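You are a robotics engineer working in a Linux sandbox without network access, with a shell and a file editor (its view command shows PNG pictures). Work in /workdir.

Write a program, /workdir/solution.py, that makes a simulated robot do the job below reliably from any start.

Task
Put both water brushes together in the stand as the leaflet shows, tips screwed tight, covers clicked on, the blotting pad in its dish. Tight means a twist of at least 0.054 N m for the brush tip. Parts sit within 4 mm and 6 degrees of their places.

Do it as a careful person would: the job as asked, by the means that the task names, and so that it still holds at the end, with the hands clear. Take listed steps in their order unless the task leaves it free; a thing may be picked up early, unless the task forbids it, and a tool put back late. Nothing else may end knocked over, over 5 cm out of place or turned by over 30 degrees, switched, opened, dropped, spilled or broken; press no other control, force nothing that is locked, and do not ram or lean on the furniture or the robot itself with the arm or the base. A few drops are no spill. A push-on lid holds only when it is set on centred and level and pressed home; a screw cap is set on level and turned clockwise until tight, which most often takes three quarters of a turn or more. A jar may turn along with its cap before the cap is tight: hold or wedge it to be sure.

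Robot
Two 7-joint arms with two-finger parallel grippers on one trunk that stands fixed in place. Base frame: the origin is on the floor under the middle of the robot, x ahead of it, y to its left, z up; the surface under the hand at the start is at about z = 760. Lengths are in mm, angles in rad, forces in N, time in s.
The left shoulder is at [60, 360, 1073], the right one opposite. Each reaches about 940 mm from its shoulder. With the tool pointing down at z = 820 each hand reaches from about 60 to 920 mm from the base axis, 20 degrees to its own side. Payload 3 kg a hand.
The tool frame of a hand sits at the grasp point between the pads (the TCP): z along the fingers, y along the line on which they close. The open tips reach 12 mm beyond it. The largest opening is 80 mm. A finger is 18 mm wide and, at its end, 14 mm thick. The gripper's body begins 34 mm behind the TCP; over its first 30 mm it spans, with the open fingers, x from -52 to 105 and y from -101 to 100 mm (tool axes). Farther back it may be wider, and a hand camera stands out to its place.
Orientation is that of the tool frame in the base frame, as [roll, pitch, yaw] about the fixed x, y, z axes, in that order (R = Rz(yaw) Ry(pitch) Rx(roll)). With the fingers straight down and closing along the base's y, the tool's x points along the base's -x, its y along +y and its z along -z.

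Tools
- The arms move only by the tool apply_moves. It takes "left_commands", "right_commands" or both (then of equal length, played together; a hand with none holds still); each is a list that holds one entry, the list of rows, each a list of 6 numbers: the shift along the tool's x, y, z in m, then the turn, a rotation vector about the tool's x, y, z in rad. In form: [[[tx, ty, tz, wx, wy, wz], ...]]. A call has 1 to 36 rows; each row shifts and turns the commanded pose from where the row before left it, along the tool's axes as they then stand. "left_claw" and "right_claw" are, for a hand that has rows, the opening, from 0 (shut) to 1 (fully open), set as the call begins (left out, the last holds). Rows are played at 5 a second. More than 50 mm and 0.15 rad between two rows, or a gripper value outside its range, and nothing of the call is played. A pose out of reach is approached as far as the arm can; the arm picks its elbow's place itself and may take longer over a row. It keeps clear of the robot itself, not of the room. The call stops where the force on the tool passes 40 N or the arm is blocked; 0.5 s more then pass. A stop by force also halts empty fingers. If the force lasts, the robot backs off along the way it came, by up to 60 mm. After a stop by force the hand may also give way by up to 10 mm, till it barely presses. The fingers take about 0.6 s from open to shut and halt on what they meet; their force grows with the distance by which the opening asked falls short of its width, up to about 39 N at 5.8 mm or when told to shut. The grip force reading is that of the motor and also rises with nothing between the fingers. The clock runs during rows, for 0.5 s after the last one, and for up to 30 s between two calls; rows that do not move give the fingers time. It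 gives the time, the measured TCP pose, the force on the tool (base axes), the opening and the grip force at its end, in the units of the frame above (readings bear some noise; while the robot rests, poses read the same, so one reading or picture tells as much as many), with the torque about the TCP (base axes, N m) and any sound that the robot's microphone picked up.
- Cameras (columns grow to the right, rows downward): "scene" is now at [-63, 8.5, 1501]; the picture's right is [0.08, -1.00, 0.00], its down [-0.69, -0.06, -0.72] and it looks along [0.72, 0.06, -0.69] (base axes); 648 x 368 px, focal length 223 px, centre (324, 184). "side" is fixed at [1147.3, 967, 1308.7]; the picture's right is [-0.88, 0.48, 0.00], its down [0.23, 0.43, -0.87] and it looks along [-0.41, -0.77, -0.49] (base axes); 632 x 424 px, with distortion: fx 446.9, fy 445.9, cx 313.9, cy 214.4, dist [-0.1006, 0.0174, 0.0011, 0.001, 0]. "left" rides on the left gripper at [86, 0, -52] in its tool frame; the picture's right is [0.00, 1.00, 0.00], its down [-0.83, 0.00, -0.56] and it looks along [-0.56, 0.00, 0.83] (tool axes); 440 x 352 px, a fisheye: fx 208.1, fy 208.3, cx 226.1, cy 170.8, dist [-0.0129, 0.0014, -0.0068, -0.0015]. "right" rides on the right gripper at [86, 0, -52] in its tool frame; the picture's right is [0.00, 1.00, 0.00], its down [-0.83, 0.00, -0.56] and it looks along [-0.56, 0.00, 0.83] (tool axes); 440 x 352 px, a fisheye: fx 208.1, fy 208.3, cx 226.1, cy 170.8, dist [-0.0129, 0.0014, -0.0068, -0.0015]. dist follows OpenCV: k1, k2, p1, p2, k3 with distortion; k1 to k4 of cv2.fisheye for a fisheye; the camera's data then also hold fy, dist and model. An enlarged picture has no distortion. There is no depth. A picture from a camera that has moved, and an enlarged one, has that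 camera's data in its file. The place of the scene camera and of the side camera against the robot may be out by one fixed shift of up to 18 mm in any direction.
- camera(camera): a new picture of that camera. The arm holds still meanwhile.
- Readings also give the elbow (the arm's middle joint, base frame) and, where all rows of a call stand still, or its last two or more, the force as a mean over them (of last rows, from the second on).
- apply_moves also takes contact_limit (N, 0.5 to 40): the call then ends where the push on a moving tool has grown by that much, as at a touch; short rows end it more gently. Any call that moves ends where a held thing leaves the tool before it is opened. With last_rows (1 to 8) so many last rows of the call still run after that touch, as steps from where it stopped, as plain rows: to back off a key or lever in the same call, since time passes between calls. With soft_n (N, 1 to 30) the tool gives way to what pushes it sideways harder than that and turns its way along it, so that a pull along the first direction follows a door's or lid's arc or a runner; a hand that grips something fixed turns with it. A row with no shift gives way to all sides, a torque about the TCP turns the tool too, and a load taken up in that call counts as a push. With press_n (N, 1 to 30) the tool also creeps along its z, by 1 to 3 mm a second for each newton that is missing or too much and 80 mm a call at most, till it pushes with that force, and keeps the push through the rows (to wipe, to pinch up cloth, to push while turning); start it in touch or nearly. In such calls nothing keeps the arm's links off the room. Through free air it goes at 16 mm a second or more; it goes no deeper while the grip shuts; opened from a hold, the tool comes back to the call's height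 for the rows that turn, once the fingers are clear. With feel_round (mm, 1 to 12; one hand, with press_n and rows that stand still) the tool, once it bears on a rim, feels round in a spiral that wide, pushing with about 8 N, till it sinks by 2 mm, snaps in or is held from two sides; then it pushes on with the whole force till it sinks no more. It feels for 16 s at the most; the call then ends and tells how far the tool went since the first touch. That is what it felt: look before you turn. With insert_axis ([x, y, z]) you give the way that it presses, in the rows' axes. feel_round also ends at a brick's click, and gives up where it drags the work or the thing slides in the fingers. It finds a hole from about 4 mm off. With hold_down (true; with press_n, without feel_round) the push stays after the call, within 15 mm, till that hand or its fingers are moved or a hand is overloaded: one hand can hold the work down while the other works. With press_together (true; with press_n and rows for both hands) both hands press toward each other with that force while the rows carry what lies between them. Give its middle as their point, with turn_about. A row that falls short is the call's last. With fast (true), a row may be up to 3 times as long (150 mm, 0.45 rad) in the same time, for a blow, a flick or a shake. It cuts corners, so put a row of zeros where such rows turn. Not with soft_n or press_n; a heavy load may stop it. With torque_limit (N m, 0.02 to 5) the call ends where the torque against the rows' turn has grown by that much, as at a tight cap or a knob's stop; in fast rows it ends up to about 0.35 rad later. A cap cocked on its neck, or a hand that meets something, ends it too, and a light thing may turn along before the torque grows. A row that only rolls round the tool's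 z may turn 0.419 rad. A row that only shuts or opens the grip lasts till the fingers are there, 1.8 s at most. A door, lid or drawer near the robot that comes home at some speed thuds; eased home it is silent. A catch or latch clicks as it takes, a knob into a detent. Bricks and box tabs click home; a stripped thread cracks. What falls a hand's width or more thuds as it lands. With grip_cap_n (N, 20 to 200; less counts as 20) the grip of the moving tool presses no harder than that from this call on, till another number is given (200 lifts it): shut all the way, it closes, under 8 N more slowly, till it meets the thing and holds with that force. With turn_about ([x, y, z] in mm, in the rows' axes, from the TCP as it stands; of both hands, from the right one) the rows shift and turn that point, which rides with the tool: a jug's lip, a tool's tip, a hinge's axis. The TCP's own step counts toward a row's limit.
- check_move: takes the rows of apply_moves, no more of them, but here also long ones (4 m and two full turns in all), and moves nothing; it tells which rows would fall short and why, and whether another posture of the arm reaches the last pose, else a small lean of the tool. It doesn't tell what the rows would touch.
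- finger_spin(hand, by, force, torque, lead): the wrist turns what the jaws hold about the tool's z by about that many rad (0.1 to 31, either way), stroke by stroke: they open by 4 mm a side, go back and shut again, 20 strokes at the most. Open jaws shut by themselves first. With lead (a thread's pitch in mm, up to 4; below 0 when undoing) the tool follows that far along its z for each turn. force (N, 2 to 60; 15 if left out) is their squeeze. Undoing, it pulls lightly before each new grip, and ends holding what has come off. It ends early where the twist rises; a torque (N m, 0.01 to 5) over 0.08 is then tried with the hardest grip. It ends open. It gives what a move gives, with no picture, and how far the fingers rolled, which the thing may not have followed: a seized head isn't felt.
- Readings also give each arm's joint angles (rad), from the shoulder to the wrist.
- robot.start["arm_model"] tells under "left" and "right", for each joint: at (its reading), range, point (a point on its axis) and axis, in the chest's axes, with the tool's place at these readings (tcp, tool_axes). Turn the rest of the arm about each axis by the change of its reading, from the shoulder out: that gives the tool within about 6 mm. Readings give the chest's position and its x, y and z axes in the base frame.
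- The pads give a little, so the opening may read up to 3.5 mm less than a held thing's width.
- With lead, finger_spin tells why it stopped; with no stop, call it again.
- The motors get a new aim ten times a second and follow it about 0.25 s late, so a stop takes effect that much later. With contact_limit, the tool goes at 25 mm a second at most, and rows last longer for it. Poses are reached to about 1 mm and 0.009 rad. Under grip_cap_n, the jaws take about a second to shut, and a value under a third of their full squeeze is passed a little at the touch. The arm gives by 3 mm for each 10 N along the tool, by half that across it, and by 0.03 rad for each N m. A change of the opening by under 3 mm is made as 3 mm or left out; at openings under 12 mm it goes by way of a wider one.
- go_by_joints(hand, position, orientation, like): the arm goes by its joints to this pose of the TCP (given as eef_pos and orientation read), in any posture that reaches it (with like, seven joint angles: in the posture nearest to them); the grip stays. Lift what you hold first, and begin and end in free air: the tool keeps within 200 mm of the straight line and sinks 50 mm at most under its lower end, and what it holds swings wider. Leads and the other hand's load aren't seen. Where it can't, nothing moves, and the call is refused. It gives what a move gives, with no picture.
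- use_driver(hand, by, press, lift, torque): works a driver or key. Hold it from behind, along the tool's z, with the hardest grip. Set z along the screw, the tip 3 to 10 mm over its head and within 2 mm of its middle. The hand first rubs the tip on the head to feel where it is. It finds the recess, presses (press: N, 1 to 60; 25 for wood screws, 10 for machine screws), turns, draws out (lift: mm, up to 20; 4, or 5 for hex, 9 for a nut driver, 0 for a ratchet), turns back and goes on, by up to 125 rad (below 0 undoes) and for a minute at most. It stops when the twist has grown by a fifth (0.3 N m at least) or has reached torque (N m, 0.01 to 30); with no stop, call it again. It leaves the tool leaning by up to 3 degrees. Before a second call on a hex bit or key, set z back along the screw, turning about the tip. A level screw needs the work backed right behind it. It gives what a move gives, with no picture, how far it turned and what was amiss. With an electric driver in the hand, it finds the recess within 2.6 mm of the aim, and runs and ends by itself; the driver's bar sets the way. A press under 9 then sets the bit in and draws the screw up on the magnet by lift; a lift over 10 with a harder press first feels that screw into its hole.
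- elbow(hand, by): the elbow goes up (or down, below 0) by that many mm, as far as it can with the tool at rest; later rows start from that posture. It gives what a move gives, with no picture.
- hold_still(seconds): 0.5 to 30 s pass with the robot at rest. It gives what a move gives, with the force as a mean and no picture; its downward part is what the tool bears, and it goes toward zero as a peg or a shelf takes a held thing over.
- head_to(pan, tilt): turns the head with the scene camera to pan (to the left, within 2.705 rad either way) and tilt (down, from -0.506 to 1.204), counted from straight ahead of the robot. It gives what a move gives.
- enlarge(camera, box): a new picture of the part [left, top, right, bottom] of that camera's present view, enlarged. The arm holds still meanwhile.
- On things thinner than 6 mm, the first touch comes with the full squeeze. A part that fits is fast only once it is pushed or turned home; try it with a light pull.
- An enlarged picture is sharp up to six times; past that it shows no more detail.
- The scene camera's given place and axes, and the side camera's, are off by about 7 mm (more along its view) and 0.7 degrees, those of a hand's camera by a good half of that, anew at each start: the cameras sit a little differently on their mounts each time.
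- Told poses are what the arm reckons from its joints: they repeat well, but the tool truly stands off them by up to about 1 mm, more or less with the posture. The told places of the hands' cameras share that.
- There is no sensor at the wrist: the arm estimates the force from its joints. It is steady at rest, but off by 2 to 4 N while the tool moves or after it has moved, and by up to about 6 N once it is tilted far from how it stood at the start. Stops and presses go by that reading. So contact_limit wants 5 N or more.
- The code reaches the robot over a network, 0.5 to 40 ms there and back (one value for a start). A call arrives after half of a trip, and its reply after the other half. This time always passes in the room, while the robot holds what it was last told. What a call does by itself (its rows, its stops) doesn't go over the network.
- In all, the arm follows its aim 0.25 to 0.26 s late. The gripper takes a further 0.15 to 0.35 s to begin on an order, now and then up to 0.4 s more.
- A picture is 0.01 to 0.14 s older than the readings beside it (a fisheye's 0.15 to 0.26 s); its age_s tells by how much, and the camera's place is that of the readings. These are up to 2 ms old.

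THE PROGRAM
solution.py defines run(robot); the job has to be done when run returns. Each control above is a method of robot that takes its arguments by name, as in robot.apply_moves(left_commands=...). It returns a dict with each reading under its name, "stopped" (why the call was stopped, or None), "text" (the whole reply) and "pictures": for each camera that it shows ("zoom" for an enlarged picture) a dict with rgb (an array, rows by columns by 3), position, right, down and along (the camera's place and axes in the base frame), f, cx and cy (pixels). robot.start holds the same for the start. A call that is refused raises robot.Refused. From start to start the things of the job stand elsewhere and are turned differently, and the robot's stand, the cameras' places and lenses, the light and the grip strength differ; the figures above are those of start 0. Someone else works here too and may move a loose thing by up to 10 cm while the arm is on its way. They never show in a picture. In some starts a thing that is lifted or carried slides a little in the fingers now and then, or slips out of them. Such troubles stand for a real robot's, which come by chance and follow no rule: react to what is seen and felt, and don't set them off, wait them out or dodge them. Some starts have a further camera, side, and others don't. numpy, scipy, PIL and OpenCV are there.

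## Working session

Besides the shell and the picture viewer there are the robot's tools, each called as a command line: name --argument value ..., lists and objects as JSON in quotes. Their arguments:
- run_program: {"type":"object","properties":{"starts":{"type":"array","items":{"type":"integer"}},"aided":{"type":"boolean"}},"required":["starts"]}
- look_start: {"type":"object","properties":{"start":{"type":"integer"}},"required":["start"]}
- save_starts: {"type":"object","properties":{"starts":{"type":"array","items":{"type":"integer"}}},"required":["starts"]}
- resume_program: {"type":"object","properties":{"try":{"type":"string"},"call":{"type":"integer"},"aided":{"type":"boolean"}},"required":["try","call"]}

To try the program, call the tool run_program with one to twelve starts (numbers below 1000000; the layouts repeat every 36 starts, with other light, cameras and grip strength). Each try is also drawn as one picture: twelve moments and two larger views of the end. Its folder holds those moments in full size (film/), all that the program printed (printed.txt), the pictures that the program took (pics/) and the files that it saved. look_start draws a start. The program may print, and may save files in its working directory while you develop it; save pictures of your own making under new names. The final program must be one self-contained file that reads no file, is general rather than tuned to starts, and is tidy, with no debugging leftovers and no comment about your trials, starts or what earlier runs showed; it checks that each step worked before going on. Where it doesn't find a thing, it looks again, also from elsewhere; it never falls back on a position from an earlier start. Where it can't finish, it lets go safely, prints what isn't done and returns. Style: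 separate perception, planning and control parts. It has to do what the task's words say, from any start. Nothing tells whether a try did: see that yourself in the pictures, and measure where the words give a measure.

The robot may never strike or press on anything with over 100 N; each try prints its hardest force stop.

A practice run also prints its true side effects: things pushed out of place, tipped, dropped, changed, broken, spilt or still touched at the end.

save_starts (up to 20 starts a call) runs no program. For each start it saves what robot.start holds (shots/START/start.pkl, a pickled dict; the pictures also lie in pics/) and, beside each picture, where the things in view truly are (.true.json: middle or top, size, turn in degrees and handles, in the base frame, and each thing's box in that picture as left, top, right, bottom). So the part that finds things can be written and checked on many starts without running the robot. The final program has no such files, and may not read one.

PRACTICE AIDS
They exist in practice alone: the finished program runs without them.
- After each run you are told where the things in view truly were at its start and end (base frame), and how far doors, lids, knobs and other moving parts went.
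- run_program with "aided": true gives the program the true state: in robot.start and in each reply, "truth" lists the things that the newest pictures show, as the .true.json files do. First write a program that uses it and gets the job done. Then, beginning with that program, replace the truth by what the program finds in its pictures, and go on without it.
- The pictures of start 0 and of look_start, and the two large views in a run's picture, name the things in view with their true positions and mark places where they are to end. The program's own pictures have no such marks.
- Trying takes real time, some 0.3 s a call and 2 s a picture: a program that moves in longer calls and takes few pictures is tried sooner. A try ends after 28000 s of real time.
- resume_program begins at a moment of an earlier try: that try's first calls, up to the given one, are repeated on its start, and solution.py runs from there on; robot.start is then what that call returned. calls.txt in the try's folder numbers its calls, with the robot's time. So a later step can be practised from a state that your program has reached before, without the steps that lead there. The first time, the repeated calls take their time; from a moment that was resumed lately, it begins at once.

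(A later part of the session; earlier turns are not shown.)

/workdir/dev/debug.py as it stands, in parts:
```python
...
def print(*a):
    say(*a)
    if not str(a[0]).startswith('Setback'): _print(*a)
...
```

```bash
cd /workdir && md5sum solution.py dev/final_v12.py && python -c "import ast;ast.parse(open('solution.py').read());print('parses')" && wc -l solution.py && grep -n "open(\|truth\|pickle\|imwrite\|imread" solution.py | head
```

```text
77a20aad9c4f59063e15a8cb45843652  solution.py
77a20aad9c4f59063e15a8cb45843652  dev/final_v12.py
parses
2739 solution.py
```

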